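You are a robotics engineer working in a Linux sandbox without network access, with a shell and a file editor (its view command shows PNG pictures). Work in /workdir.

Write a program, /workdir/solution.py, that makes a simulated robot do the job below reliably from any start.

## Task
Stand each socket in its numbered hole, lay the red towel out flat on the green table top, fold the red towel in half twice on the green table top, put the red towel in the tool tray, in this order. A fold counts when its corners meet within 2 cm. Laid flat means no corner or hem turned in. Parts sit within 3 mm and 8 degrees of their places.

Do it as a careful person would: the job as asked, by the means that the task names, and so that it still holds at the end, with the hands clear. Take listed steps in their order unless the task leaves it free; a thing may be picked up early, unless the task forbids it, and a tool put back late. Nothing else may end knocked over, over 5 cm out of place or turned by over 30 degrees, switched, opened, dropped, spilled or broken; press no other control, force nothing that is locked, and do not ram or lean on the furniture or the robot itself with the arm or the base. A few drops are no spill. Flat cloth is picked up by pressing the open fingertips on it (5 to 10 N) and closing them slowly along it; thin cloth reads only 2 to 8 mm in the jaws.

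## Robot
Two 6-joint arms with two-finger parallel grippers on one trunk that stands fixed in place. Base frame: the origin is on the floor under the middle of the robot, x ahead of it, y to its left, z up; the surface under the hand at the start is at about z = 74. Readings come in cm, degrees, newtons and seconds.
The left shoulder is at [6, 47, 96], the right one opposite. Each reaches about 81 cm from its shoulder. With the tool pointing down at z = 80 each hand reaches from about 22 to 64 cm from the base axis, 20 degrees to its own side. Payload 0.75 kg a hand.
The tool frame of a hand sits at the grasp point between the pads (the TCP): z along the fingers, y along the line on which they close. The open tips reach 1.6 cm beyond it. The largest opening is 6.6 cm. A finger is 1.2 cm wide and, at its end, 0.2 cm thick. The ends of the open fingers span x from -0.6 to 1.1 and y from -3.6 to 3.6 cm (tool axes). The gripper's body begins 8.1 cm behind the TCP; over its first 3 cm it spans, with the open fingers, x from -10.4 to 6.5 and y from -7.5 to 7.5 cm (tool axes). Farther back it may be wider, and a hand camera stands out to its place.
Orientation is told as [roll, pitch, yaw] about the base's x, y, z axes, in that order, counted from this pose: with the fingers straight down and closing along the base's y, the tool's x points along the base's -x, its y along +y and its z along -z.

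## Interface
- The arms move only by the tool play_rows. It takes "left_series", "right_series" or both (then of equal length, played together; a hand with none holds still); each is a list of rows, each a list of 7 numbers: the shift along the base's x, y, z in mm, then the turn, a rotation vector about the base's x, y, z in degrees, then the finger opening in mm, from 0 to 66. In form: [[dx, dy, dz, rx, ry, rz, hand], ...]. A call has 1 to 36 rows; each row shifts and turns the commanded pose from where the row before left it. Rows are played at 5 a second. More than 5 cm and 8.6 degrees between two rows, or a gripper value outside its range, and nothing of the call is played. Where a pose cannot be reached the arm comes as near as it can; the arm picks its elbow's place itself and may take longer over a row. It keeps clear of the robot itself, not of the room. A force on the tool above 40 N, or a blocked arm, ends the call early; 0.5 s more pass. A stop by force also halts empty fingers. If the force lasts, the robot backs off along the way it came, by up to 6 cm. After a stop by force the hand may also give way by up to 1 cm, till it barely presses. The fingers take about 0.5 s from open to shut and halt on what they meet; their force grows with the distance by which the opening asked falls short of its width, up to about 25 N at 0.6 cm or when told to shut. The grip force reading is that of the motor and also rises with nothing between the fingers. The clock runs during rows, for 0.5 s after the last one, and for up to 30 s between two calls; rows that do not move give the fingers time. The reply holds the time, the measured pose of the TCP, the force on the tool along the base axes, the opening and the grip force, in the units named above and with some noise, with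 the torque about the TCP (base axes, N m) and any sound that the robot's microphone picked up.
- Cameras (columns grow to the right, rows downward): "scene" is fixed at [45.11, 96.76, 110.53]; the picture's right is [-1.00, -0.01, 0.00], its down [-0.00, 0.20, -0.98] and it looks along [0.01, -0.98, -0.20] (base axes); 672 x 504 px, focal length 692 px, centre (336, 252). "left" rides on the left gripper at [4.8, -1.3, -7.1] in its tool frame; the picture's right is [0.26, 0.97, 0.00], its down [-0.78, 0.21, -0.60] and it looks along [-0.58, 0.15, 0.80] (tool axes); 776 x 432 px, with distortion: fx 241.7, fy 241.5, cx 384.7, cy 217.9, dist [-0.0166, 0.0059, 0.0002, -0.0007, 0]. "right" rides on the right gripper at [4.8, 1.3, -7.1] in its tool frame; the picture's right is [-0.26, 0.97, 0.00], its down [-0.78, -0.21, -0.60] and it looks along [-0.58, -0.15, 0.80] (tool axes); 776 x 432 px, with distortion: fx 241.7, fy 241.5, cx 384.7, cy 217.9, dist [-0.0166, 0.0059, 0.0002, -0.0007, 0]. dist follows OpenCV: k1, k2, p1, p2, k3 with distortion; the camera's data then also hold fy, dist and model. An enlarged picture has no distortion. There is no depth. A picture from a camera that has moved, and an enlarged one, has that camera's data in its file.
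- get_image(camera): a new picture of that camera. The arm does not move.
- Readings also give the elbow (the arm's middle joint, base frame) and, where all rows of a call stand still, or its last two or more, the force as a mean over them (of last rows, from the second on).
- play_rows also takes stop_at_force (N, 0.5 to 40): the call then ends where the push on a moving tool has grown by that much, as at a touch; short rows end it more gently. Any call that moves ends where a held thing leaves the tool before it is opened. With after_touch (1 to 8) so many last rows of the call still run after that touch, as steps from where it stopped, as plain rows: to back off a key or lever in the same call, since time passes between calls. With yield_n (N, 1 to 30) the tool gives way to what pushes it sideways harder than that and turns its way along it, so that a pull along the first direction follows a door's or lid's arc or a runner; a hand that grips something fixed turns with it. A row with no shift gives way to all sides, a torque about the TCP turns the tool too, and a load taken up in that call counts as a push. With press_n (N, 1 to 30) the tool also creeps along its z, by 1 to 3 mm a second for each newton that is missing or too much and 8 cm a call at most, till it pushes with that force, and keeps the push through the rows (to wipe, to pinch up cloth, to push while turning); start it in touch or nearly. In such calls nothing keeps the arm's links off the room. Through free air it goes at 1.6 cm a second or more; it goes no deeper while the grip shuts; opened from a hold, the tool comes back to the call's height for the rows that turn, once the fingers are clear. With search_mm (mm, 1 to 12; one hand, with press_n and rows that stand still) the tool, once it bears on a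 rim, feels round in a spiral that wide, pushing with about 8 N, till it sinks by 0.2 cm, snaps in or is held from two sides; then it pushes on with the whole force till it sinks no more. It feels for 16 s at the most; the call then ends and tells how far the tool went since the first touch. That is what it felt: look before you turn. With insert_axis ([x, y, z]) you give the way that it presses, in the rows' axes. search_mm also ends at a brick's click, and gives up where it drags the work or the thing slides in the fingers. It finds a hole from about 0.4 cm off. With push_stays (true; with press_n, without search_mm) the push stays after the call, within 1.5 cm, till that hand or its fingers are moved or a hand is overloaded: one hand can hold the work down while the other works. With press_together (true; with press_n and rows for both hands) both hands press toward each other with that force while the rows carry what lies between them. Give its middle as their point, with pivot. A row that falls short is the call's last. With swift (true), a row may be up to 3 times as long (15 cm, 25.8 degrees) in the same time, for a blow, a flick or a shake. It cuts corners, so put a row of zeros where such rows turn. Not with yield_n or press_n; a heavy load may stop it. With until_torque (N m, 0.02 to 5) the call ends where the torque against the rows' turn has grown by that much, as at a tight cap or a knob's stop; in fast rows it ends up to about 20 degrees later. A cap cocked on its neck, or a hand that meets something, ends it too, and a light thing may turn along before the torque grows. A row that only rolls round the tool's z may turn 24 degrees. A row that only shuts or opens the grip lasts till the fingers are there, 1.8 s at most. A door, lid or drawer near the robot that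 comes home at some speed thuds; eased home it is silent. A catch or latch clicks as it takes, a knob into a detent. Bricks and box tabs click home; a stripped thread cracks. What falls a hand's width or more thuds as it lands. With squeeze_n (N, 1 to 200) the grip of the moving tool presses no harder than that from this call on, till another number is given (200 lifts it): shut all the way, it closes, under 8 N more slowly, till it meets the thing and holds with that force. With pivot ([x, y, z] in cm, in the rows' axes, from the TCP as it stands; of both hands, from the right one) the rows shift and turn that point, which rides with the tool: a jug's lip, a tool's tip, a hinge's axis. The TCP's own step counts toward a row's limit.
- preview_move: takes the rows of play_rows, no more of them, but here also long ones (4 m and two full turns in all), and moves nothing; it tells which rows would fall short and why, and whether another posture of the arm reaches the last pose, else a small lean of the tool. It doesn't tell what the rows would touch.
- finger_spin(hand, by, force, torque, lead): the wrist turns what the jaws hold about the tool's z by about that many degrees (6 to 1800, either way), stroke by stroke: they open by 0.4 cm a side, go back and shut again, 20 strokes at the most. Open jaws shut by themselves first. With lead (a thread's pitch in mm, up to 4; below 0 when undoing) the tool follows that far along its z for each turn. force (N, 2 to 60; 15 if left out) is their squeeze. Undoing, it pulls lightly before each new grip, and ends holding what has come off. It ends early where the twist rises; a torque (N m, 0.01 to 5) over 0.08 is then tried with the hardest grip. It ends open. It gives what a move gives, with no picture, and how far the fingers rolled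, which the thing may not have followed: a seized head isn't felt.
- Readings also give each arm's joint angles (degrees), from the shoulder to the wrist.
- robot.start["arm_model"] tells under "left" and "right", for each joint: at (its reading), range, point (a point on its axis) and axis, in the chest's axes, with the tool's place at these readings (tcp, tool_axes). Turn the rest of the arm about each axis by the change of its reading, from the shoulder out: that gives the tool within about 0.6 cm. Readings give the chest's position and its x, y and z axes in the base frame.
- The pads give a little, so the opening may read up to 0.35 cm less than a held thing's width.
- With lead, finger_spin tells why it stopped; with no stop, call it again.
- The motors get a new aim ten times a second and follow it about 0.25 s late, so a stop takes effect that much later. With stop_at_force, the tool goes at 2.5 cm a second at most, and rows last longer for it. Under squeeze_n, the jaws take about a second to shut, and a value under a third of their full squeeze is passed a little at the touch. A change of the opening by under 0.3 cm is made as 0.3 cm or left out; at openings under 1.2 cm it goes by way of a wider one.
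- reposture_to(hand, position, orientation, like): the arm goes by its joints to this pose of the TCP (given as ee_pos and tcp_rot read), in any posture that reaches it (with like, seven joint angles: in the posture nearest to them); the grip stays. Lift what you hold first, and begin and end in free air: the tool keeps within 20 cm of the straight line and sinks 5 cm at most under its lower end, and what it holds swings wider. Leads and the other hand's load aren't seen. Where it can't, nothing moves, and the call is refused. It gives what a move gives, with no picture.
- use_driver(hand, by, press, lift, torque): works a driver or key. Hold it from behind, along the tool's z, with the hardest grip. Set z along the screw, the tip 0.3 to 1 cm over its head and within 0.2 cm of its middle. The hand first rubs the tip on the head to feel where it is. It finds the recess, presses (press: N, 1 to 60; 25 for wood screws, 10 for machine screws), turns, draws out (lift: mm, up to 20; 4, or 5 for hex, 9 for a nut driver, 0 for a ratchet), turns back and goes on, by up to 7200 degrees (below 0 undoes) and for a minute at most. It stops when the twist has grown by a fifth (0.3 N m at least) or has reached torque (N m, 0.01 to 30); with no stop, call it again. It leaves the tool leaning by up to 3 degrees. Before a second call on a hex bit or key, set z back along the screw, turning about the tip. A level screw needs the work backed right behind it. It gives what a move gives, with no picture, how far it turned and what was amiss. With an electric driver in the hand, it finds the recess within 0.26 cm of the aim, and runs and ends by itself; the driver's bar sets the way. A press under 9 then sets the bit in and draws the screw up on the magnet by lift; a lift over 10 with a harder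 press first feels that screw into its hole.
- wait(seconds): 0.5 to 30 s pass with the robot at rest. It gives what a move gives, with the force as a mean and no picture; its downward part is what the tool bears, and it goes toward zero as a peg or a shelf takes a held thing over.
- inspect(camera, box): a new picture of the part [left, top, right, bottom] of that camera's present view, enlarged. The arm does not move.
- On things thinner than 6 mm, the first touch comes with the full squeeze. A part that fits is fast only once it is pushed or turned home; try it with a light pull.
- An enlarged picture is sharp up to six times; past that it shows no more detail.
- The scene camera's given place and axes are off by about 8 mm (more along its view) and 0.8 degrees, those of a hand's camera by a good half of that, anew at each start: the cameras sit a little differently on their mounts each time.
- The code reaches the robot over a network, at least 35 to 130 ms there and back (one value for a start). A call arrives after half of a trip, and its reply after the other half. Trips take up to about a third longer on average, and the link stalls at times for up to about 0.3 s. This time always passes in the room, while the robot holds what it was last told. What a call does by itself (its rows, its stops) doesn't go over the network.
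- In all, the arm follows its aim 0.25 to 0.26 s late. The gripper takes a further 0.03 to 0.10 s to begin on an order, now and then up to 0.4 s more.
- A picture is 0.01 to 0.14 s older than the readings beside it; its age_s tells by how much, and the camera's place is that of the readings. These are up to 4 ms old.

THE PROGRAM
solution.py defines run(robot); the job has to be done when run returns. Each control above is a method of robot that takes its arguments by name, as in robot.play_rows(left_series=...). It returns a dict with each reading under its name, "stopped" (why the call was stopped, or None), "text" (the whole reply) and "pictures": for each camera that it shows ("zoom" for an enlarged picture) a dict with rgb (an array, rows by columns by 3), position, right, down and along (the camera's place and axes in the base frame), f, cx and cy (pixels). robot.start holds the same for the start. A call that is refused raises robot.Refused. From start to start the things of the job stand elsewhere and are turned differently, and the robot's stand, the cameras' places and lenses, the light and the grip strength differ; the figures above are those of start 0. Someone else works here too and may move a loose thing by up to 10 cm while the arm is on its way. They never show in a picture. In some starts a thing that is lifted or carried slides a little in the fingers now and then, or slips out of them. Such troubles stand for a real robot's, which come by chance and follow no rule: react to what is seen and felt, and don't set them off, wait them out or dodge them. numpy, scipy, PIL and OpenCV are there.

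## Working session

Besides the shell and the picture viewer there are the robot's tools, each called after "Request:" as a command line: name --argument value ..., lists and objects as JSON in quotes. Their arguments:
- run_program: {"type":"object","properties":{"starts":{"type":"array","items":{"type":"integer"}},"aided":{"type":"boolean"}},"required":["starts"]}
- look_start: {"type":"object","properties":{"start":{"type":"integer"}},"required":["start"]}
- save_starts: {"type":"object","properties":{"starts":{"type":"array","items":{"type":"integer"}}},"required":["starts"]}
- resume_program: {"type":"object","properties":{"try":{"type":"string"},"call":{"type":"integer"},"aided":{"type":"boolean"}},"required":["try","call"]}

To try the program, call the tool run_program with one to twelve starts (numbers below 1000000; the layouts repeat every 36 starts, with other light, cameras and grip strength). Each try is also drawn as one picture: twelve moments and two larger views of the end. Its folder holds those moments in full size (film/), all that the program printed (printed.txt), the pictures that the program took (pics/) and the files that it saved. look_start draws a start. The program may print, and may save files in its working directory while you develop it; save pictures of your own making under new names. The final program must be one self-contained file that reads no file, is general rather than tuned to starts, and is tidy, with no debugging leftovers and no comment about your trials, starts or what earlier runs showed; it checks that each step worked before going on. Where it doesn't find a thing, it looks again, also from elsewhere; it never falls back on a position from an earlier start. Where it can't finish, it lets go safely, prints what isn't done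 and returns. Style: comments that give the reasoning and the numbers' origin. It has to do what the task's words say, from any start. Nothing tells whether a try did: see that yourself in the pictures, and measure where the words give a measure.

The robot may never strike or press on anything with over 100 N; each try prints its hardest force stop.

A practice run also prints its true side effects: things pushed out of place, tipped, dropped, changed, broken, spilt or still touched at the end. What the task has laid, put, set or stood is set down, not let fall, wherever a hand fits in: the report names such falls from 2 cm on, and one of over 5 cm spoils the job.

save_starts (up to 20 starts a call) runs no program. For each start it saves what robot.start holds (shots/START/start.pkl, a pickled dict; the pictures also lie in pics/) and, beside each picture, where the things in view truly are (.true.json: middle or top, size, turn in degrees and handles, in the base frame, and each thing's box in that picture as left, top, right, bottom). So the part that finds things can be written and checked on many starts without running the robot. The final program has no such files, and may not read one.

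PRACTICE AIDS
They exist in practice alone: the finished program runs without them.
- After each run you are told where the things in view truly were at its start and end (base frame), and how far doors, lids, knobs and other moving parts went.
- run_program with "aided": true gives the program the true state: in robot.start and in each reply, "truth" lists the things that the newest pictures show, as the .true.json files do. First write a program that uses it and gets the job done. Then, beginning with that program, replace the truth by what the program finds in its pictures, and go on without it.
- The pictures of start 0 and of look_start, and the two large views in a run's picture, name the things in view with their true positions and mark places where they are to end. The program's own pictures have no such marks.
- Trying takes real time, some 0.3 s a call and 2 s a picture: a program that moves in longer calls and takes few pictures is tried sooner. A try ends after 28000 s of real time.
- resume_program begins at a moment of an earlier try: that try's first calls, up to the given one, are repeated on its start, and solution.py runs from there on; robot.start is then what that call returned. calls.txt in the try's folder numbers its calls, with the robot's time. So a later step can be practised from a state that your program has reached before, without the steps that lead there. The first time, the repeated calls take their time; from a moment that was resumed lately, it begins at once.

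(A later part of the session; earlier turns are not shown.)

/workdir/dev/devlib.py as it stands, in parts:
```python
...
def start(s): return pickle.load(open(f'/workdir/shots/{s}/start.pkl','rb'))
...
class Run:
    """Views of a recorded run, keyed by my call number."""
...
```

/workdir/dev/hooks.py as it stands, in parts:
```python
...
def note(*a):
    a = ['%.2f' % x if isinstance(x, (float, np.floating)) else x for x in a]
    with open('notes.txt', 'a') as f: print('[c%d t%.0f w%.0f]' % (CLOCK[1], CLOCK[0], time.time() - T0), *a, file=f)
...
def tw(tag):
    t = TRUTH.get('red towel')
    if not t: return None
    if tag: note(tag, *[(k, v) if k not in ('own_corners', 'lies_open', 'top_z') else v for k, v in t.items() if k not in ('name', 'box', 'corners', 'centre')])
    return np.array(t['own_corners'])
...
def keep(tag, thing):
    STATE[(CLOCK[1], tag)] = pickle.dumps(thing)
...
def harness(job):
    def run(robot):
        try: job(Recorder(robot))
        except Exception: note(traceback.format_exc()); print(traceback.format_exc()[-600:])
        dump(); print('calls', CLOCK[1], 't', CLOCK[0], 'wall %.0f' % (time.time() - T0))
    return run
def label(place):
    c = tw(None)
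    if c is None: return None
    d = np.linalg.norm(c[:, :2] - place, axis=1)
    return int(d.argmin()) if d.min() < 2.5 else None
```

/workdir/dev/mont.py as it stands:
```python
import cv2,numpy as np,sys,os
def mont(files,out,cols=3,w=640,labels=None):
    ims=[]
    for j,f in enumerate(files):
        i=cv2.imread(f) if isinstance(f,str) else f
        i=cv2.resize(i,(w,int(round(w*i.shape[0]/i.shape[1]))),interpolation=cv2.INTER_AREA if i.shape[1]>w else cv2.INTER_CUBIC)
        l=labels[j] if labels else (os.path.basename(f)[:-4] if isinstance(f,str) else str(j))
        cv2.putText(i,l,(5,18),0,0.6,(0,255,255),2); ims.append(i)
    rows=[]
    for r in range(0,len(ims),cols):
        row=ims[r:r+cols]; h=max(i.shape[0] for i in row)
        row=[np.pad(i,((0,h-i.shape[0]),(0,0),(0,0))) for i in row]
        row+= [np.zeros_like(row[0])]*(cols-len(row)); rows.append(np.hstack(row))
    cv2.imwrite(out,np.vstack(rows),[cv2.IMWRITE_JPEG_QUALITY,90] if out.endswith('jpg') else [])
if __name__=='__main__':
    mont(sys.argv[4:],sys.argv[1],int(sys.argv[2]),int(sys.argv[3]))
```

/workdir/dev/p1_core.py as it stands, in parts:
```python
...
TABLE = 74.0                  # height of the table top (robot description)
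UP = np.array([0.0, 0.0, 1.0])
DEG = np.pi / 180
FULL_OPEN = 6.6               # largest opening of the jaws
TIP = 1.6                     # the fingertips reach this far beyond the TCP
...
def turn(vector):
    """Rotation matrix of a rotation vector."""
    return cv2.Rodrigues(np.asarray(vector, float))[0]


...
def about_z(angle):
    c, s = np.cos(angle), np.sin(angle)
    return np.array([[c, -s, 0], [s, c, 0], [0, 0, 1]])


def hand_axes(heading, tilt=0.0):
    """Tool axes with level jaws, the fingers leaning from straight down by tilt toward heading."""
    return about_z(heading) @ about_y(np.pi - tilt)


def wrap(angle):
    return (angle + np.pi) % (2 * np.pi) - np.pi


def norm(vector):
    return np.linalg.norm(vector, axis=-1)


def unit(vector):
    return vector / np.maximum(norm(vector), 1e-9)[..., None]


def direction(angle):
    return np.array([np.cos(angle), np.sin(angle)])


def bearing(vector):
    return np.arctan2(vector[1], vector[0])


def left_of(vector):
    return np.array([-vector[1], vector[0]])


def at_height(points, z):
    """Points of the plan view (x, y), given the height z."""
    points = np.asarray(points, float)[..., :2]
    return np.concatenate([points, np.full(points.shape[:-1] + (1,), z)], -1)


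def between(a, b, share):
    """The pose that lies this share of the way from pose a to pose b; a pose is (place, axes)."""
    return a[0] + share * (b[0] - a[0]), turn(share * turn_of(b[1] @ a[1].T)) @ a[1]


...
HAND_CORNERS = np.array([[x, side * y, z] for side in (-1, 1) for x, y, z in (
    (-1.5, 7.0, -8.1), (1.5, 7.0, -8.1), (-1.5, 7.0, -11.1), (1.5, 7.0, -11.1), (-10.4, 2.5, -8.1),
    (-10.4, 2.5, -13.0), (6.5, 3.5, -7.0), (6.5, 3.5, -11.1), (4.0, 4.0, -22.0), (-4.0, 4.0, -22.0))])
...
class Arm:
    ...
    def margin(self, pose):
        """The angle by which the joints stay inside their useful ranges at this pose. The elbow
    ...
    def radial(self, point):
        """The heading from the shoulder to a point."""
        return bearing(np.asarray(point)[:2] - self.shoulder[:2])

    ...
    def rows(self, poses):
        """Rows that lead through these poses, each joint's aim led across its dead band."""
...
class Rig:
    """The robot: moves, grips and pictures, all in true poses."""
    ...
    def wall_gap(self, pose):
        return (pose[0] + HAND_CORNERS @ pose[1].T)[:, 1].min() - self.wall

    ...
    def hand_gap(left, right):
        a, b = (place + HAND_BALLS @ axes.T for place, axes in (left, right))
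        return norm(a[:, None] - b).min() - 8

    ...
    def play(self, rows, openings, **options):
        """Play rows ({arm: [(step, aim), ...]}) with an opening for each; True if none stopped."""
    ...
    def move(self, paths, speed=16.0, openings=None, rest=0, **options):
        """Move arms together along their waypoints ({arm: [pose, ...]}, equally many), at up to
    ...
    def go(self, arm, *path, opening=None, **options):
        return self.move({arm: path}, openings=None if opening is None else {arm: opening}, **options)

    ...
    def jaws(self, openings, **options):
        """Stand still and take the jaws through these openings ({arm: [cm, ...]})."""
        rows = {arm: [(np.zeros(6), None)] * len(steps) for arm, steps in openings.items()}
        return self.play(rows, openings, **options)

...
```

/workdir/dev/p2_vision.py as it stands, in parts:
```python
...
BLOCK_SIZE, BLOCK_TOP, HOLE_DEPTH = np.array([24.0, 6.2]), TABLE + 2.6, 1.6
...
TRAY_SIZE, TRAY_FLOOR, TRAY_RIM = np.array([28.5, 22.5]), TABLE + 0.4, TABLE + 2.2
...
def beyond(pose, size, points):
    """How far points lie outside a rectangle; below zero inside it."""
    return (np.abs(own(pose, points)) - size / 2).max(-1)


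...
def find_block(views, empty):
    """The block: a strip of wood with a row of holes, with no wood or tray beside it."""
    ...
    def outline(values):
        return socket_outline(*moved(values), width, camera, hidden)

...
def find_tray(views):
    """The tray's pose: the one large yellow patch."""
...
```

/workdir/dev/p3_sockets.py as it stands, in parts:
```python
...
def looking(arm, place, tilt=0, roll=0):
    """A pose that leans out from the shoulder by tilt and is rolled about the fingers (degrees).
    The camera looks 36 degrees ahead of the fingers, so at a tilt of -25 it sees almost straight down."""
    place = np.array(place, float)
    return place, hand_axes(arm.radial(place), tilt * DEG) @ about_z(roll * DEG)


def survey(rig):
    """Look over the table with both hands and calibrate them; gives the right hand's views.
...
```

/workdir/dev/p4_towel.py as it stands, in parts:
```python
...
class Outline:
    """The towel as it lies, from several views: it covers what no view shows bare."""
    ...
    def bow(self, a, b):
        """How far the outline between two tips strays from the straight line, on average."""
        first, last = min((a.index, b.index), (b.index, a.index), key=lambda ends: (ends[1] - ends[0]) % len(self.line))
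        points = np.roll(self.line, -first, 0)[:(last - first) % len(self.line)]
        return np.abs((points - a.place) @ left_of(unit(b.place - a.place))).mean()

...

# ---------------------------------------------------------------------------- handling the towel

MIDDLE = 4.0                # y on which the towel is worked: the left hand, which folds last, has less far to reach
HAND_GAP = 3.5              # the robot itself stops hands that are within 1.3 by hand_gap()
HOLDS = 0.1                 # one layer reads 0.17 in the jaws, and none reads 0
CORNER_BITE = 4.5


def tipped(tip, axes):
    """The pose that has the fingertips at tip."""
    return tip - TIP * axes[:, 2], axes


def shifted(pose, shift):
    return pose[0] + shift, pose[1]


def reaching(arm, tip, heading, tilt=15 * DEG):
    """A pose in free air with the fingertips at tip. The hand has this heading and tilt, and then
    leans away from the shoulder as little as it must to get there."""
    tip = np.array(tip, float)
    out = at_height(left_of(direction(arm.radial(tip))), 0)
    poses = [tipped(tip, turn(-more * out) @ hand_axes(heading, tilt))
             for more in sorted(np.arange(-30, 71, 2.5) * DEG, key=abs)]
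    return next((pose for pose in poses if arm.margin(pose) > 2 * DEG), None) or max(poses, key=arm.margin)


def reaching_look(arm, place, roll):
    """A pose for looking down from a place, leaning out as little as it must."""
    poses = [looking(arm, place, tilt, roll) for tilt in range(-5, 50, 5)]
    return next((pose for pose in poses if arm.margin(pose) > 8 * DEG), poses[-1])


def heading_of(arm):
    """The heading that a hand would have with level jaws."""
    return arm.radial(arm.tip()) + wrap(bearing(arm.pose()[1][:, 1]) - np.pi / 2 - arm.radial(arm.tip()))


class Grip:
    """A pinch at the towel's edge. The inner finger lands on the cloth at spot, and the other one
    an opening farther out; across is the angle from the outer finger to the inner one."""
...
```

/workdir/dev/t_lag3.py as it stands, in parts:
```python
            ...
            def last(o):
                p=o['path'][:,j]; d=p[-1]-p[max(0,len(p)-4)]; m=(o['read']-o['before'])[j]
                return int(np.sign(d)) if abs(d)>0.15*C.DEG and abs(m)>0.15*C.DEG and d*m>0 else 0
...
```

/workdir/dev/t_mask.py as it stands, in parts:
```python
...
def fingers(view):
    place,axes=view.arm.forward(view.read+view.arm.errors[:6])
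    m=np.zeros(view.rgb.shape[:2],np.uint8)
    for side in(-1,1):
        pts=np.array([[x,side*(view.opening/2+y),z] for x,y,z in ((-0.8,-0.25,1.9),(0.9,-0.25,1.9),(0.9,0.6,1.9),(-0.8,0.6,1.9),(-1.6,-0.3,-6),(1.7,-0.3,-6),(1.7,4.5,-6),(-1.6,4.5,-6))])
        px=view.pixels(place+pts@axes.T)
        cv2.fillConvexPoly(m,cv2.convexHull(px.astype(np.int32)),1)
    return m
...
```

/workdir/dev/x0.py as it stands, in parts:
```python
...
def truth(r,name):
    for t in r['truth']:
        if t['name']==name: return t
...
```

```bash
cd /workdir/dev; python3 - <<'E'
from devlib import *
np.set_printoptions(precision=2, suppress=True, linewidth=200)
r=Run('016_start14')
for c in (92,116,132,152,172,329): print(c, r.truth[c]['red towel'])
E
python3 t_out.py 7 016_start2 016_start5 2>&1 | tail -3
```

```text
92 {'name': 'red towel', 'centre': [45.6, 2.9, 74.1], 'corners': [[30.6, -13.9, 75.1], [59.2, -16.8, 74.4], [60.0, 21.7, 76.1], [32.4, 21.9, 75.5]], 'top_z': 76.1, 'own_corners': [[59.2, -16.8, 74.4], [31.8, -14.3, 76.0], [32.4, 21.9, 75.5], [60.0, 21.7, 76.1]], 'lies_open': 0.97}
116 {'name': 'red towel', 'centre': [45.7, 4.5, 74.1], 'corners': [[30.4, 23.3, 74.1], [31.7, -15.8, 74.1], [60.7, -14.3, 74.1], [59.5, 24.3, 74.1]], 'top_z': 74.6, 'own_corners': [[31.7, -15.8, 74.1], [60.7, -14.3, 74.1], [59.5, 24.3, 74.1], [30.4, 23.3, 74.1]], 'lies_open': 0.99}
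132 {'name': 'red towel', 'centre': [48.0, 4.4, 74.1], 'corners': [[32.7, 23.3, 74.1], [34.2, -16.0, 74.1], [63.1, -14.2, 74.1], [62.2, 24.5, 74.1]], 'top_z': 74.5, 'own_corners': [[34.2, -16.0, 74.1], [63.1, -14.2, 74.1], [62.2, 24.5, 74.1], [32.7, 23.3, 74.1]], 'lies_open': 0.99}
152 {'name': 'red towel', 'centre': [40.2, 3.9, 74.2], 'corners': [[32.1, -13.4, 76.4], [46.9, -16.2, 74.3], [48.4, 23.3, 74.1], [33.5, 22.3, 75.5]], 'top_z': 76.4, 'own_corners': [[34.2, -15.7, 74.1], [32.1, -13.4, 76.4], [33.5, 22.3, 75.5], [35.6, 23.0, 74.2]], 'lies_open': 0.54}
172 {'name': 'red towel', 'centre': [40.1, -5.5, 74.6], 'corners': [[32.6, -16.2, 74.1], [46.8, -15.2, 74.3], [48.6, 2.9, 74.1], [32.7, 4.6, 75.0]], 'top_z': 77.5, 'own_corners': [[34.1, -14.0, 74.1], [31.3, -11.9, 76.0], [32.6, -16.2, 74.1], [34.9, -11.2, 77.3]], 'lies_open': 0.29}
329 {'name': 'red towel', 'centre': [43.6, 4.4, 74.2], 'corners': [[28.6, 19.5, 75.2], [31.0, -14.5, 74.1], [58.7, -11.3, 74.1], [57.3, 24.3, 74.8]], 'top_z': 75.4, 'own_corners': [[57.3, 24.3, 74.8], [30.8, 19.6, 74.1], [31.0, -14.5, 74.1], [55.5, -11.1, 74.1]], 'lies_open': 0.96}
```

View /workdir/v/a.jpg

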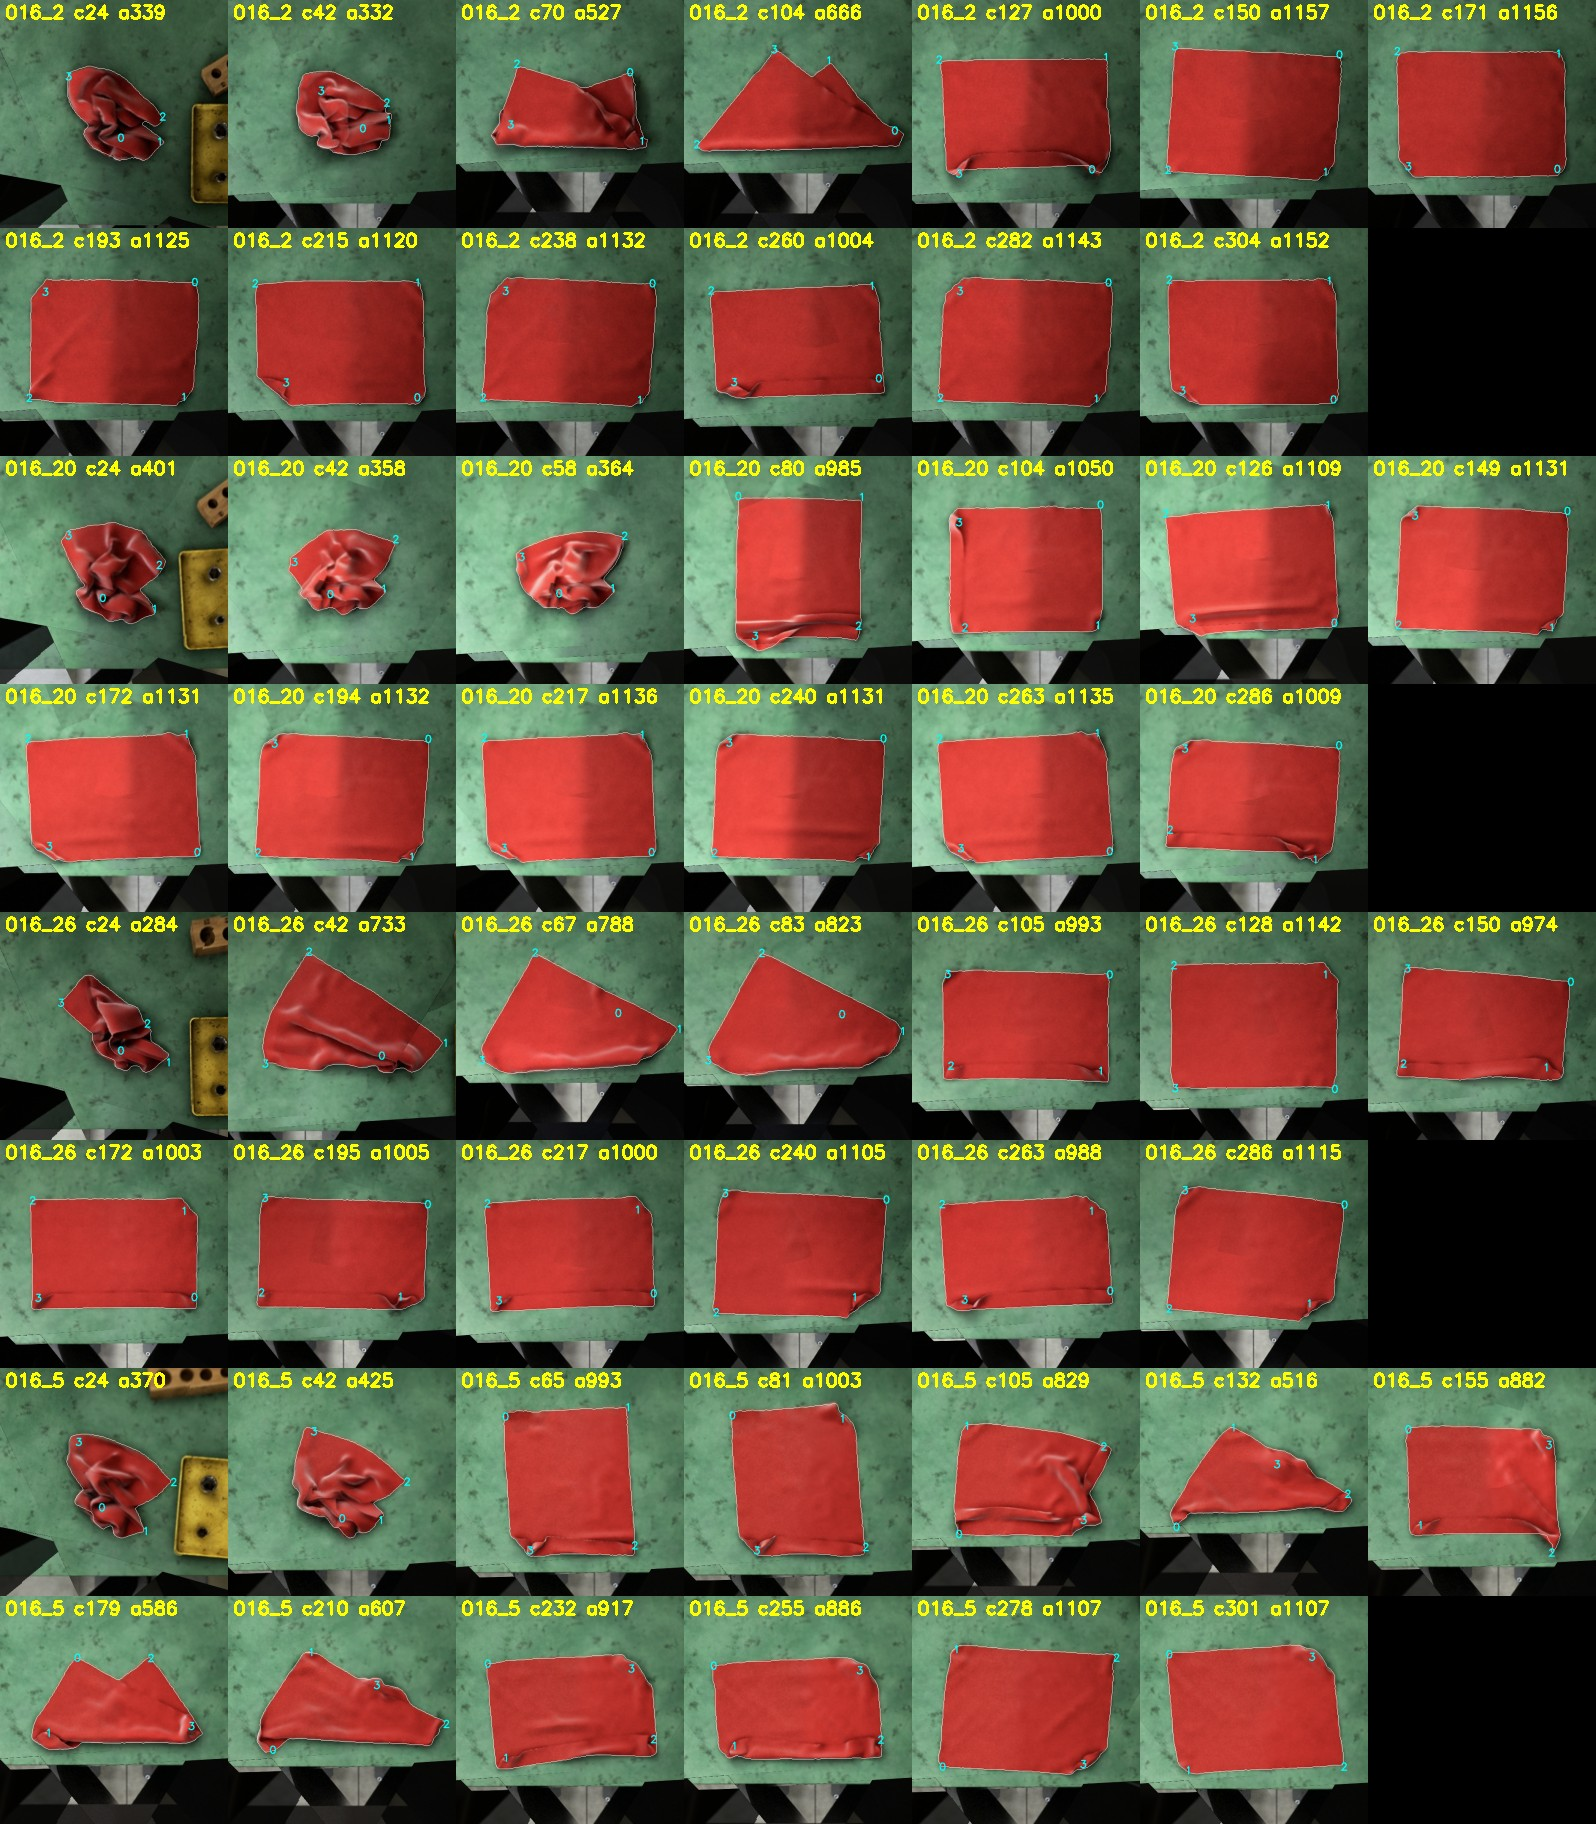

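```bash
cd /workdir/dev; python3 t_out.py 8 016_start8 016_start0 2>&1 | tail -3; cd ../runs; grep -hE -A1 "FOLD|STOW" 016_start{8,0,14}/notes.txt | grep -v '^--' | cut -c1-150; grep -h MEET 016_start{8,0,14}/notes.txt
```

```text
[c113 t215 w643] FOLD1 diag False follow 0.00
[c119 t228 w663] pinch ('left', 4.1, 4.0, 0.0, 0, 0.17, 0.17, 20.5) ('right', 4.1, 4.0, 0.0, 5, 0.0, 0.0, 16.7)
[c129 t241 w687] FOLD1 diag True follow 0.00
[c135 t262 w733] pinch ('left', 5.1, 4.0, 0.0, 0, 0.34, 0.25, 3.6) ('right', 5.1, 4.0, 0.0, 10, 0.53, 0.25, 21.1)
[c149 t282 w781] FOLD2 b 3.50 follow 1.00 f 4.00
[c156 t295 w802] pinch ('left', np.float64(4.3), np.float64(4.0), 1.0, 0, 0.5, 0.5, 20.5)
[c169 t315 w854] STOW b 4.00 follow 0.00 f 8.00 free False
[c176 t327 w879] pinch ('right', np.float64(5.0), np.float64(8.0), 0.0, 0, 0.53, 0.31, 21.1)
[c190 t350 w939] STOW b 5.40 follow 0.00 f 5.00 free True
[c197 t364 w967] pinch ('right', np.float64(6.4), np.float64(5.0), 0.0, 0, 0.67, 0.48, 13.5)
[c211 t386 w1027] STOW b 4.00 follow 0.00 f 8.00 free True
[c218 t403 w1077] pinch ('right', np.float64(5.0), np.float64(8.0), 0.0, 0, 0.73, 0.39, 3.0)
[c124 t229 w627] FOLD1 diag True follow 1.00
[c130 t240 w647] pinch ('left', 5.1, 4.0, 1.0, 15, 0.22, 0.22, 24.8) ('right', 5.1, 4.0, 1.0, 30, 0.0, 0.0, 20.1)
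[c116 t224 w625] FOLD1 diag False follow 0.00
[c122 t246 w670] pinch ('left', 4.1, 4.0, 0.0, 0, 0.0, 0.0, 22.2) ('right', 4.1, 4.0, 0.0, 30, 0.0, 0.0, 24.1)
[c132 t260 w689] FOLD1 diag True follow 0.00
[c138 t282 w736] pinch ('left', 5.1, 4.0, 0.0, 0, 0.4, 0.23, 30.8) ('right', 5.1, 4.0, 0.0, 20, 0.49, 0.2, 31.0)
[c152 t302 w786] FOLD2 b 4.50 follow 1.00 f 7.00
[c159 t320 w828] pinch ('left', np.float64(5.3), np.float64(7.0), 1.0, 0, 0.63, 0.3, 31.1)
[c172 t341 w878] STOW b 5.40 follow 1.00 f 8.00 free False
[c179 t356 w905] pinch ('right', np.float64(6.4), np.float64(8.0), 1.0, 5, 0.3, 0.3, 26.4)
[c129 t241 w687] MEET fold1 a [-28.9   0.1] [-29.2   0.2] b [  0.4 -38.5] [  0.1 -38.4] max 48.46
[c149 t282 w781] MEET fold1 a [ 0.9 -2.5] [1.5 0. ] b [  0.7 -38.8] [  1.3 -36.3] max 38.86
[c169 t315 w854] MEET fold2 a [ 1.6 -1.2] [1.9 1.5] b [-0.3  0.6] [0.  3.3] max 3.30
[c190 t350 w939] MEET stow a [3.  1.8] [2.5 0.5] b [-0.1  3.5] [-0.6  2.2] max 4.66
[c211 t386 w1027] MEET stow a [3.1 1.8] [ 0.2 -2.1] b [1.8 6.3] [-1.1  2.4] max 6.55
[c232 t425 w1154] MEET stow a [2.6 1.9] [ 1.3 -0.1] b [0.5 4.1] [-0.8  2.1] max 4.39
[c140 t253 w671] MEET fold1 a [28.8  0.1] [27.7 -1.2] b [  2.3 -37.4] [  1.2 -38.7] max 48.89
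[c132 t260 w689] MEET fold1 a [-28.9  -1.8] [-29.5  -1.2] b [  1.5 -39.3] [  0.9 -38.7] max 49.24
[c152 t302 w786] MEET fold1 a [ 2.1 -2.3] [2.1 0.7] b [ -1.4 -38.7] [ -1.4 -35.7] max 38.73
[c172 t341 w878] MEET fold2 a [ 2.8 -2.1] [2.3 5. ] b [-0.8 -2.8] [-1.3  4.3] max 5.50
[c193 t378 w971] MEET stow a [5.6 5.5] [ 0.7 -9.6] b [ 1.8 11.3] [-3.1 -3.8] max 11.44
```

View /workdir/v/a.jpg

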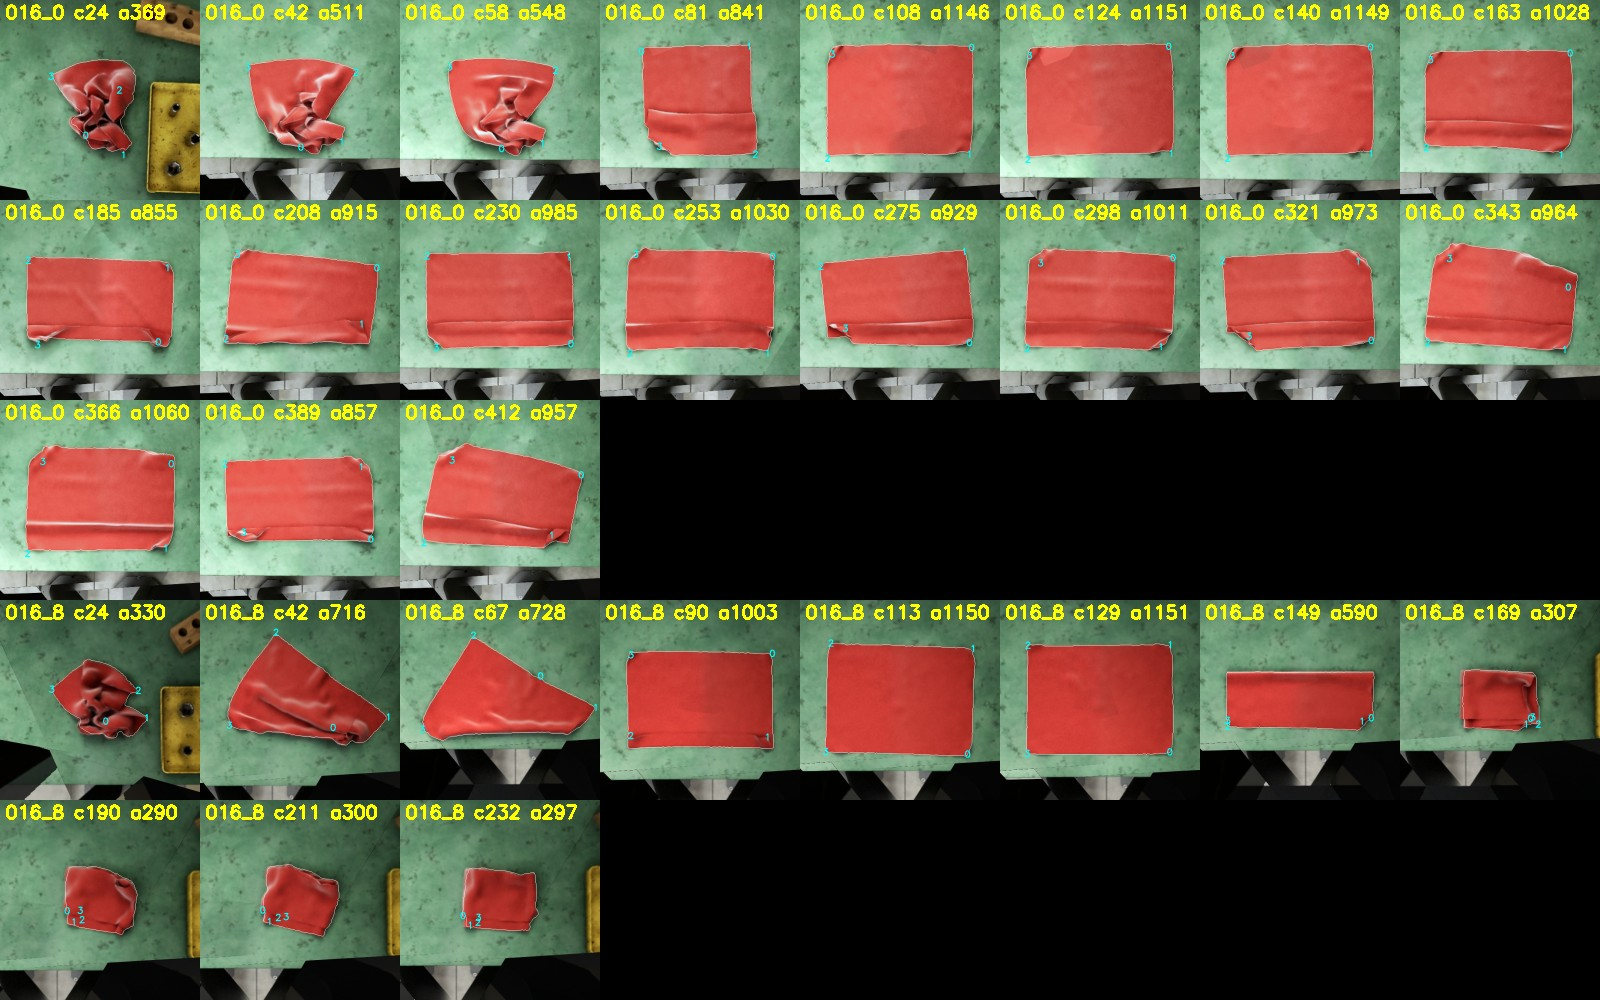

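```bash
cd /workdir/dev; cp p4_towel.py old_p4_v2.py
python3 - <<'E'
s=open('p4_towel.py').read()
head=s[:s.index('# ---------------------------------------------------------------------------- handling the towel')]
body='''# ---------------------------------------------------------------------------- handling the towel

MIDDLE = 1.0                # y on which the towel is worked, clear of the tray and the block
HAND_GAP = 3.5              # the robot itself stops hands that are within 1.3 by hand_gap()
HOLDS = 0.1                 # one layer reads 0.17 in the jaws, and none reads 0


def tipped(tip, axes):
    """The pose that has the fingertips at tip."""
    return tip - TIP * axes[:, 2], axes


def shifted(pose, shift):
    return pose[0] + shift, pose[1]


def reaching(arm, tip, heading, tilt):
    """A pose in free air with the fingertips at tip. The hand has this heading and tilt, and then
    leans away from the shoulder as little as it must to get there."""
    tip = np.array(tip, float)
    out = at_height(left_of(direction(arm.radial(tip))), 0)
    poses = [tipped(tip, turn(-more * out) @ hand_axes(heading, tilt))
             for more in sorted(np.arange(-30, 71, 2.5) * DEG, key=abs)]
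    return next((pose for pose in poses if arm.margin(pose) > 2 * DEG), None) or max(poses, key=arm.margin)


def reaching_look(arm, place, roll):
    """A pose for looking down from a place, leaning out as little as it must."""
    poses = [looking(arm, place, tilt, roll) for tilt in range(-5, 50, 5)]
    return next((pose for pose in poses if arm.margin(pose) > 8 * DEG), poses[-1])


def heading_of(arm):
    """The heading that a hand would have with level jaws."""
    return arm.radial(arm.tip()) + wrap(bearing(arm.pose()[1][:, 1]) - np.pi / 2 - arm.radial(arm.tip()))


class Grip:
    """A pinch with both fingertips on the cloth, either side of place. gather is the way that the
    hand goes as the jaws close, so that the finger toward the towel's bulk stands still."""

    def __init__(self, arm, place, heading, tilt, opening, gather):
        self.arm, self.place, self.heading, self.tilt = arm, place, heading, tilt
        self.opening, self.gather, self.press = opening, gather, 6.0

    def pose(self, height):
        return tipped(at_height(self.place, TABLE + height), hand_axes(self.heading, self.tilt))

    def holding_at(self, place, height, spin=0.0):
        return reaching(self.arm, at_height(place, TABLE + height), self.heading + spin, self.tilt)


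class Towel:
    def __init__(self, rig, obstacles):
        self.rig, self.obstacles = rig, obstacles
        self.outline = None
        self.let_go, self.span = np.zeros((0, 2)), 0     # where the last spreading ended, and how wide
        self.mode, self.opening, self.press = 45 * DEG, 5.5, 6.0  # dev

    # ------------------------------------------------------------ looking

    def look(self):
        """See the towel from four places, which between them leave nothing hidden by the fingers."""
        rig, views = self.rig, []
        shift = MIDDLE if self.outline is not None else -14
        for x, y, roll in ((43, 16, 30), (38, 15, -30)):
            rig.move({arm: [reaching_look(arm, (x, shift + arm.side * y, 105), arm.side * roll)] for arm in rig.arms},
                     speed=20, rest=2, openings=dict.fromkeys(rig.arms, FULL_OPEN))
            views += [rig.look(arm) for arm in rig.arms]
        self.outline = o = Outline(views)
        keep('outline', (self.outline.line, 4))  # dev
        note('OUTLINE area', int(o.area), 'middle', o.middle, o.depths, o.widths, o.dents.ravel()); tw('seen')  # dev

    # ------------------------------------------------------------ choosing grips

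    def unobstructed(self, grip):
        place, axes = grip.pose(0)
        tips = np.array([[0, side * grip.opening / 2, TIP] for side in (-1, 1)] * 10)
        points = place + np.linspace(tips, HAND_CORNERS, 6).reshape(-1, 3) @ axes.T
        return (points[:2, 0].min() > self.rig.front + 0.5 and self.rig.wall_gap((place, axes)) > 1
                and all(((beyond(pose, size, points) > 1.5) | (points[:, 2] > top + 1)).all() for pose, size, top in self.obstacles))

    def grips_at(self, arm, place, across, opening, gather=0.0, cost=0.0):
        """The grips with level jaws that an arm can take at a place, closing along the angle across,
        each with its cost."""
        found = []
        for side in (-1, 1):
            swing = wrap(across + side * np.pi / 2 - arm.radial(place))
            for tilt in np.arange(0, 36, 5) * DEG if abs(swing) < 110 * DEG else ():
                grip = Grip(arm, place, arm.radial(place) + swing, tilt, opening, gather * direction(across))
                if min(arm.margin(grip.pose(height)) for height in (-1, 4)) > 0 and self.unobstructed(grip):
                    grip.press = self.press  # dev
                    found.append((cost + tilt + 0.2 * abs(swing), grip))
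                    break
        return sorted(found, key=lambda each: each[0])

    def corner_grips(self, arm, tip, toward):
        """Grips with the outer finger just inside a corner; best closing along the edge that leads toward a place."""
        best = self.mode * np.sign(left_of(tip.inward) @ (toward - tip.place))
        found = []
        for off in np.arange(-45, 46, 15) * DEG:
            across = bearing(tip.inward) + off
            place = tip.place + 1.9 * tip.inward + self.opening / 2 * direction(across)
            found += self.grips_at(arm, place, across, self.opening, self.opening / 2, 2 * abs(off - best))
        return sorted(found, key=lambda each: each[0])

    def pair(self, left, right):
        """The best two of these grips that the hands can take together, keeping apart on their way,
        and hold side by side."""
        for (_, a), (_, b) in sorted(itertools.product(left, right), key=lambda two: two[0][0] + two[1][0]):
            spin, width = wrap(np.pi / 2 - bearing(a.place - b.place)), max(norm(a.place - b.place) - 6, 18)
            poses = [[between(grip.arm.pose(), grip.pose(4), share) for grip in (a, b)] for share in (0.5, 0.75, 1)]
            poses.append([grip.holding_at((45, grip.arm.side * width / 2), 20, spin) for grip in (a, b)])
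            if (all(-140 * DEG < grip.arm.side * (grip.heading + spin) < 65 * DEG for grip in (a, b))
                    and all(self.rig.hand_gap(*two) > HAND_GAP for two in poses)):
                return [a, b]
        return None

    def promise(self, a, b):
        """How likely two tips are to be the ends of one edge, best of a long one."""
        held = [(norm(self.let_go - tip.place) < 7).any() for tip in (a, b)]
        likeness = [max(tip.likeness, 0.5 * was) for tip, was in zip((a, b), held)]
        length, straight = norm(a.place - b.place), 1 / (1 + (self.outline.bow(a, b) / 1.5) ** 2)
        edge = 1 + straight * np.interp(length, [24, 27, 33, 36, 40, 42], [0.2, 0.5, 0.6, 2, 2, 0])
        # What a long edge has left unspread, the other long edge puts right. After a short edge
        # or a diagonal, a long edge starts from either of the corners that were held.
        next_best = sum(held) == (0 if 31 < self.span < 41 else 1)
        return (np.sqrt(np.prod(likeness)) * edge * np.interp(length, [15, 22, 40, 44], [0.8, 1, 1, 0.4])
                * (1 if next_best else 0.25 if all(held) else 0.5))

    def spreading_grips(self):
        rig = self.rig
        pairs = [(a, b) for a, b in itertools.permutations(self.outline.tips(), 2)
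                 if norm(a.place - b.place) > 16 and unit(a.place - b.place)[1] > -0.3]
        for a, b in sorted(pairs, key=lambda two: -self.promise(*two) * (1 + 0.05 * unit(two[0].place - two[1].place)[1])):
            grips = self.pair(self.corner_grips(rig.left, a, b.place), self.corner_grips(rig.right, b, a.place))
            if grips:
                note('CHOSEN', self.promise(a, b), *[x for t in (a, b) for x in (t.place, t.likeness, label(t.place))], 'best', max(self.promise(*p) for p in pairs))  # dev
                return grips, (a.inward + b.inward) @ left_of(a.place - b.place) > 0
        return None

    # ------------------------------------------------------------ taking hold and letting go

    def holding(self, grips):
        return all(grip.arm.opening > HOLDS for grip in grips)

    def press_down(self, grips, forces):
        """Press the fingertips on the table; gives how far each hand stays above its aim."""
        goals = {}
        for grip, force in zip(grips, forces):
            # The shoulder is a spring: the hand presses with 19000 / reach^2 N for each cm that it is held back.
            depth = force * norm(grip.place - grip.arm.shoulder[:2]) ** 2 / 19000
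            goals[grip.arm] = grip.pose(0.2 + 0.8 * np.sin(grip.tilt) - depth)
        self.rig.move({arm: [goal] for arm, goal in goals.items()}, speed=3, rest=1)
        return {arm: (arm.pose()[0] - goal[0])[2] for arm, goal in goals.items()}

    def slide_jaws(self, grips, openings, shares):
        """Take the jaws through openings, while the hands go these shares of their gathering way."""
        self.rig.play({grip.arm: grip.arm.rows([shifted(grip.arm.pose(), at_height(share * grip.gather, 0)) for share in shares])
                       for grip in grips}, {grip.arm: openings for grip in grips})

    def pinch(self, grips):
        """Press the open fingertips on the cloth, close them along it and lift; True if all hold."""
        rig, arms, opening = self.rig, [grip.arm for grip in grips], grips[0].opening
        for arm in rig.arms:
            if arm not in arms:
                rig.go(arm, looking(arm, (36, 32 * arm.side, 100), 0), speed=20)
        rig.move({grip.arm: [grip.holding_at(grip.place, 9)] for grip in grips}, speed=20, openings=dict.fromkeys(arms, opening))
        rig.move({grip.arm: [grip.pose(3)] for grip in grips}, speed=8)
        rig.move({grip.arm: [grip.pose(1.2)] for grip in grips}, speed=5)
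        short = self.press_down(grips, [grip.press for grip in grips])
        for grip in grips:  # dev
            grip.log = dict(arm=grip.arm.name, call=CLOCK[1], tilt=round(grip.tilt / DEG), short=short[grip.arm], off=grip.arm.tip() - at_height(grip.place, TABLE), heading=grip.heading, place=grip.place, before=tw(None), opening=grip.opening, press=grip.press, gather=grip.gather)  # dev
        self.slide_jaws(grips, [*np.linspace(opening, 1.4, 7)[1:], 0.0, 0.0], np.minimum(np.arange(1, 9) / 7, 1))
        for grip in grips: grip.log.update(shut=grip.arm.opening, shuttip=grip.arm.tip(), shutc=tw(None))  # dev
        rig.move({arm: [shifted(arm.pose(), (short[arm] + 3) * UP)] for arm in arms}, speed=5)
        for grip in grips: grip.log.update(lifted=grip.arm.opening, motor=rig.robot.last[grip.arm.name + '_gripper_force'], tip=grip.arm.tip(), corners=tw(None))  # dev
        note('pinch', *[(g.log['arm'], int(g.heading / DEG), g.log['tilt'], g.log['shut'], g.log['lifted'], g.log['motor']) for g in grips]); tw('pinched')  # dev
        for grip in grips: keep('grip' + grip.arm.name, grip.log); rig.look(grip.arm)  # dev
        if self.holding(grips):
            return True
        self.set_down(grips)
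        return False

    def unpinch(self, grips):
        """Undo the pinches: press on the table and open the jaws along it, which draws each ridge flat."""
        rig, opening = self.rig, grips[0].opening
        for grip in grips:
            grip.place, grip.heading = grip.arm.tip()[:2], heading_of(grip.arm)
            grip.tilt = next((tilt for tilt in np.arange(0, 36, 5) * DEG if grip.arm.margin(
                tipped(at_height(grip.place - grip.gather, TABLE - 1), hand_axes(grip.heading, tilt))) > 0), 35 * DEG)
        rig.move({grip.arm: [grip.pose(1.2)] for grip in grips}, speed=5)
        short = self.press_down(grips, [4.0] * len(grips))
        tw('pressed')  # dev
        self.slide_jaws(grips, [*np.linspace(1.0, opening, 6), opening], -np.minimum(np.arange(1, 8) / 6, 1))
        tw('opened')  # dev
        self.lift_off(grips, max(short.values()))

    def lift_off(self, grips, short=0.0):
        arms = [grip.arm for grip in grips]
        self.rig.move({arm: [shifted(arm.pose(), (short + 4) * UP)] for arm in arms}, speed=5)
        tw('left'); [self.rig.look(arm) for arm in arms]  # dev
        self.rig.move({arm: [looking(arm, arm.tip() + 10 * UP, 15)] for arm in arms}, speed=15)

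    def carry(self, grips, ways, **options):
        """Take the grips along their ways ([pose, ...] for each); True if the towel came along."""
        return self.rig.move({grip.arm: way for grip, way in zip(grips, ways)}, **options) and self.holding(grips)

    def set_down(self, grips):
        """Lower whatever the hands still hold to the table, well inside its edge, and let go."""
        def way(grip):
            x, y, z = grip.arm.tip() - TABLE * UP
            x = np.clip(x, self.rig.front + 12, 56) if z > 6 else x
            return [grip.holding_at((x, y), height, heading_of(grip.arm) - grip.heading) for height in (min(z, 6), 1.5)]

        self.carry(grips, [way(grip) for grip in grips], speed=10)
        held = [grip for grip in grips if self.holding([grip])]
        if held:
            self.unpinch(held)
        self.lift_off([grip for grip in grips if grip not in held] or grips)

    def lay(self, grips, ends, toward, hanging, run):
        """Lay what hangs from the grips down behind them, as they come down toward their ends over
        a run that is longer than the cloth, so that the table's drag keeps it taut."""
        def through(stops, **options):
            return self.carry(grips, [[grip.holding_at(end - back * toward, height) for back, height in stops]
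                                      for grip, end in zip(grips, ends)], **options)

        held = through([(run, hanging + 2.5)], speed=12, rest=2)
        tw('hanging')  # dev
        held = (held and through([(run - 4, hanging - 1), (run / 2 - 1, hanging / 2), (3.5, 4), (1.5, 2.4)], speed=9)
                and through([(0, 1.3)], speed=4))
        tw('down')  # dev
        return held

    # ------------------------------------------------------------ laying out

    def stretch(self, grips):
        """Part the hands until the cloth between them holds them back, then slacken it; gives their distance."""
        rig, lag = self.rig, 0

        def part(by):
            before = norm(rig.left.tip() - rig.right.tip())
            rig.move({arm: [shifted(arm.pose(), [0, arm.side * by / 2, 0])] for arm in rig.arms}, speed=4, rest=1)
            return before, norm(rig.left.tip() - rig.right.tip())

        width = 0
        while lag < 0.8 and width < 50 and self.holding(grips):
            before, width = part(2.0)
            lag = max(lag + 2.0 - (width - before), 0)
        return part(-lag - 1.0)[1]

    def spread(self, grips, outward):
        """Lift the towel by two grips, stretch it between them and lay it down, the same side up."""
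        rig = self.rig
        if not self.pinch(grips):
            return False
        line, centre = (rig.left.tip() - rig.right.tip())[:2], (rig.left.tip() + rig.right.tip())[:2] / 2
        spin, width = wrap(np.pi / 2 - bearing(line)), max(norm(line) - 1.0, 18)

        def rising(grip, share):
            half = (norm(line) + share * (width - norm(line))) / 2 * direction(bearing(line) + share * spin)
            place = centre + share * ((42 if outward else 50, MIDDLE) - centre) + grip.arm.side * half
            return grip.holding_at(place, 8 + 18 * share, share * spin)

        note('spread', outward, int(spin / DEG), *[int((g.heading + spin) / DEG) for g in grips])  # dev
        held = self.carry(grips, [[rising(grip, share) for share in (0.1, 0.4, 0.7, 1)] for grip in grips], speed=12)
        for grip in grips:
            grip.heading, grip.gather = grip.heading + spin, about_z(spin)[:2, :2] @ grip.gather
        if held:
            width = self.stretch(grips)
            self.span = width + sum(2 * abs(grip.gather[1]) for grip in grips)
            note('eased', width, self.span, rig.left.opening, rig.right.opening); tw('taut')  # dev
            inset = 1.3 + np.mean([2 * abs(grip.gather[0]) for grip in grips])
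            hanging = (39 if self.span < 31 else 29) - inset
            end = min(rig.front + 4 + hanging, 62) if outward else rig.front + 2.5 + inset
            run = end - (rig.front - 3) if outward else 68 - end
            ends = [np.array([end, MIDDLE + grip.arm.side * width / 2]) for grip in grips]
            held = self.holding(grips) and self.lay(grips, ends, np.array([1 if outward else -1, 0]), hanging, run)
        self.let_go = np.array([grip.arm.tip()[:2] - 2 * grip.gather for grip in grips if held]).reshape(-1, 2)
        self.unpinch(grips) if held else self.set_down(grips)
        return held

    def draw_in(self):
        """Drag the towel by one hand to where both can reach it."""
        rig, goal = self.rig, np.array([45, MIDDLE])
        arm = rig.left if self.outline.middle[1] > MIDDLE else rig.right
        for tip in sorted(self.outline.tips(), key=lambda tip: norm(tip.place - goal)):
            for _, grip in self.corner_grips(arm, tip, goal)[:1]:
                to = grip.place + goal - self.outline.middle - arm.shoulder[:2]
                to = arm.shoulder[:2] + unit(to) * min(norm(to), 64)
                if self.pinch([grip]):
                    self.carry([grip], [[grip.holding_at(grip.place, 7), grip.holding_at(to, 5.5)]], speed=12)
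                    self.set_down([grip])
                self.let_go = np.zeros((0, 2))
                return

    def improve(self):
        chosen = norm(self.outline.middle - (45, MIDDLE)) < 14 and self.spreading_grips()
        self.spread(*chosen) if chosen else self.draw_in()
        self.look()
'''
open('p4_towel.py','w').write(head+body)
E
cat > e12.py <<'E'
from p4_towel import *  # dev
from hooks import *  # dev

def meet(tag):
    c = tw(None)[:, :2]
    note('MEET', tag, 'a', c[0] - c[1], c[3] - c[2], 'b', c[0] - c[3], c[1] - c[2], 'max', norm(c[:, None] - c).max(), 'z', tw(None)[:, 2])

def drop(t, grips, toward, sweep):
    rig = t.rig
    rig.jaws({g.arm: [3.0] for g in grips}); tw('opened')
    if sweep: rig.move({g.arm: [shifted(g.arm.pose(), at_height(5.5 * toward, 0))] for g in grips}, speed=4)
    t.lift_off(grips)

def first(t, rng):
    rig, o = t.rig, t.outline
    w, f, sweep, out = rng.choice([5.0, 6.5]), rng.choice([5.0, 8.0]), rng.random() < 0.5, rng.random() < 0.5
    t.press = f
    grips = t.pair(*[t.grips_at(arm, side.mean(0) - arm.side * 1.8 * o.leftward, bearing(o.outward), w) for arm, side in zip(rig.arms, o.corners)])
    note('FOLD1 w', w, 'f', f, 'sweep', sweep, 'out', out)
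    if not t.pinch(grips): return
    toward = o.outward * (1 if out else -1); L = o.depths.mean() / 2 - w / 2
    places = [g.arm.tip()[:2] for g in grips]; c = np.mean(places, 0)
    t.carry(grips, [[g.holding_at(p, L + 2.5)] for g, p in zip(grips, places)], speed=8, rest=1); tw('up')
    shift = ((42 + (L / 2 if out else -L / 2)) - c[0]) * o.outward
    t.lay(grips, [p + shift for p in places], toward, L, L + 6)
    drop(t, grips, toward, sweep)
    return out

def second(t, rng, out):
    rig, o = t.rig, t.outline
    w, f, sweep, off = 6.5, rng.choice([6.0, 10.0]), rng.random() < 0.5, rng.choice([0.0, 2.0])
    t.press = f
    g = t.grips_at(rig.right, o.corners.mean((0, 1)) + off * o.outward * (1 if out else -1), bearing(o.leftward), w)[0][1]
    note('FOLD2 w', w, 'f', f, 'sweep', sweep, 'off', off)
    if not t.pinch([g]): return
    L = o.widths.mean() / 2 - w / 2; p = g.arm.tip()[:2]
    t.carry([g], [[g.holding_at(p, L + 2.5)]], speed=8, rest=2); tw('up'); note(g.arm.opening); rig.robot.get_image(camera='scene'); rig.look(rig.left)
    t.lay([g], [p - (L + 4) * o.leftward], -o.leftward, L, L + 5)
    drop(t, [g], -o.leftward, sweep)

def stow(t, rng, robot):
    rig, o = t.rig, t.outline
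    w, f, along = rng.choice([5.0, 6.5]), rng.choice([6.0, 10.0]), rng.random() < 0.7
    t.press = f
    r = o.corners[1].mean(0)
    g = (t.grips_at(rig.right, r + 1.6 * o.leftward, bearing(o.outward), w) if along else t.grips_at(rig.right, r + (1.0 + w / 2) * o.leftward, bearing(o.leftward), w, w / 2))[0][1]
    note('STOW w', w, 'f', f, 'along', along)
    if not t.pinch([g]): return
    L = 18 if along else 18.5 - w; p = g.arm.tip()[:2]
    t.carry([g], [[g.holding_at(p + 3 * o.leftward, 9), g.holding_at(p + 9 * o.leftward, L + 6)]], speed=8, rest=2); tw('up'); note(g.arm.opening)
    robot.get_image(camera='scene'); rig.look(rig.left)
    t.lay([g], [np.array([42.0, -19.0])], -o.leftward, L, L + 3)
    t.unpinch([g])

def job(robot):
    keep('start', robot.start)
    rng = np.random.default_rng(int(robot.start['pictures']['scene']['rgb'].sum()))
    rig = Rig(robot)
    views = survey(rig)
    t = Towel(rig, [(find_tray(views[:3]), TRAY_SIZE, 78.5), (find_block(views[2:5], range(5)), BLOCK_SIZE, 79)])
    t.mode, t.opening = rng.choice([45, 45, 0, -45]) * DEG, rng.choice([4.8, 6.0])
    note('MODE', t.mode / DEG, t.opening)
    t.look(); good = 0
    while CLOCK[0] < 400:
        t.improve(); o = t.outline
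        good += o.area > 1080 and o.widths.min() > 36
        if good >= 2 and o.area > 1080 and o.widths.min() > 36: break
    if not (o.area > 1050 and o.widths.min() > 36): return
    for _ in range(2):
        if o.depths.min() > 25:
            out = first(t, rng); t.look(); meet('fold1'); o = t.outline
    for _ in range(2):
        if o.depths.max() < 19 and o.widths.min() > 35:
            second(t, rng, out); t.look(); meet('fold2'); o = t.outline
    for _ in range(2):
        if o.depths.max() < 20 and o.widths.max() < 25 and o.widths.min() > 15:
            stow(t, rng, robot); t.look(); meet('stow'); o = t.outline

run = harness(job)
E
./build.sh p1_core.py p2_vision.py p3_sockets.py p4_towel.py hooks.py e12.py; cat x4.py
```

```text
1799 lines
from t_out import *
import p4_towel, hooks
for k in ('note','keep','tw','label','CLOCK'): setattr(p4_towel,k,getattr(hooks,k))
p4_towel.note=lambda *a: print(*a)
np.set_printoptions(precision=1,suppress=True)
r=Run('013_start7'); r.rig.front=26; r.rig.wall=-63.6
t=Towel(r.rig,[(np.array([40,-47,1.57]),TRAY_SIZE,78.5)])
import time
for c,v in outlines(r):
    hooks.TRUTH.update(r.truth[c]); t0=time.time()
    t.outline=o=Outline(v); print(c,o.is_flat(),o.depths,o.widths,o.dents.ravel()); g=t.spreading_grips(); print(g and [(x.heading/DEG,x.turned_over(np.pi/2)/DEG) for x in g],time.time()-t0)
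```

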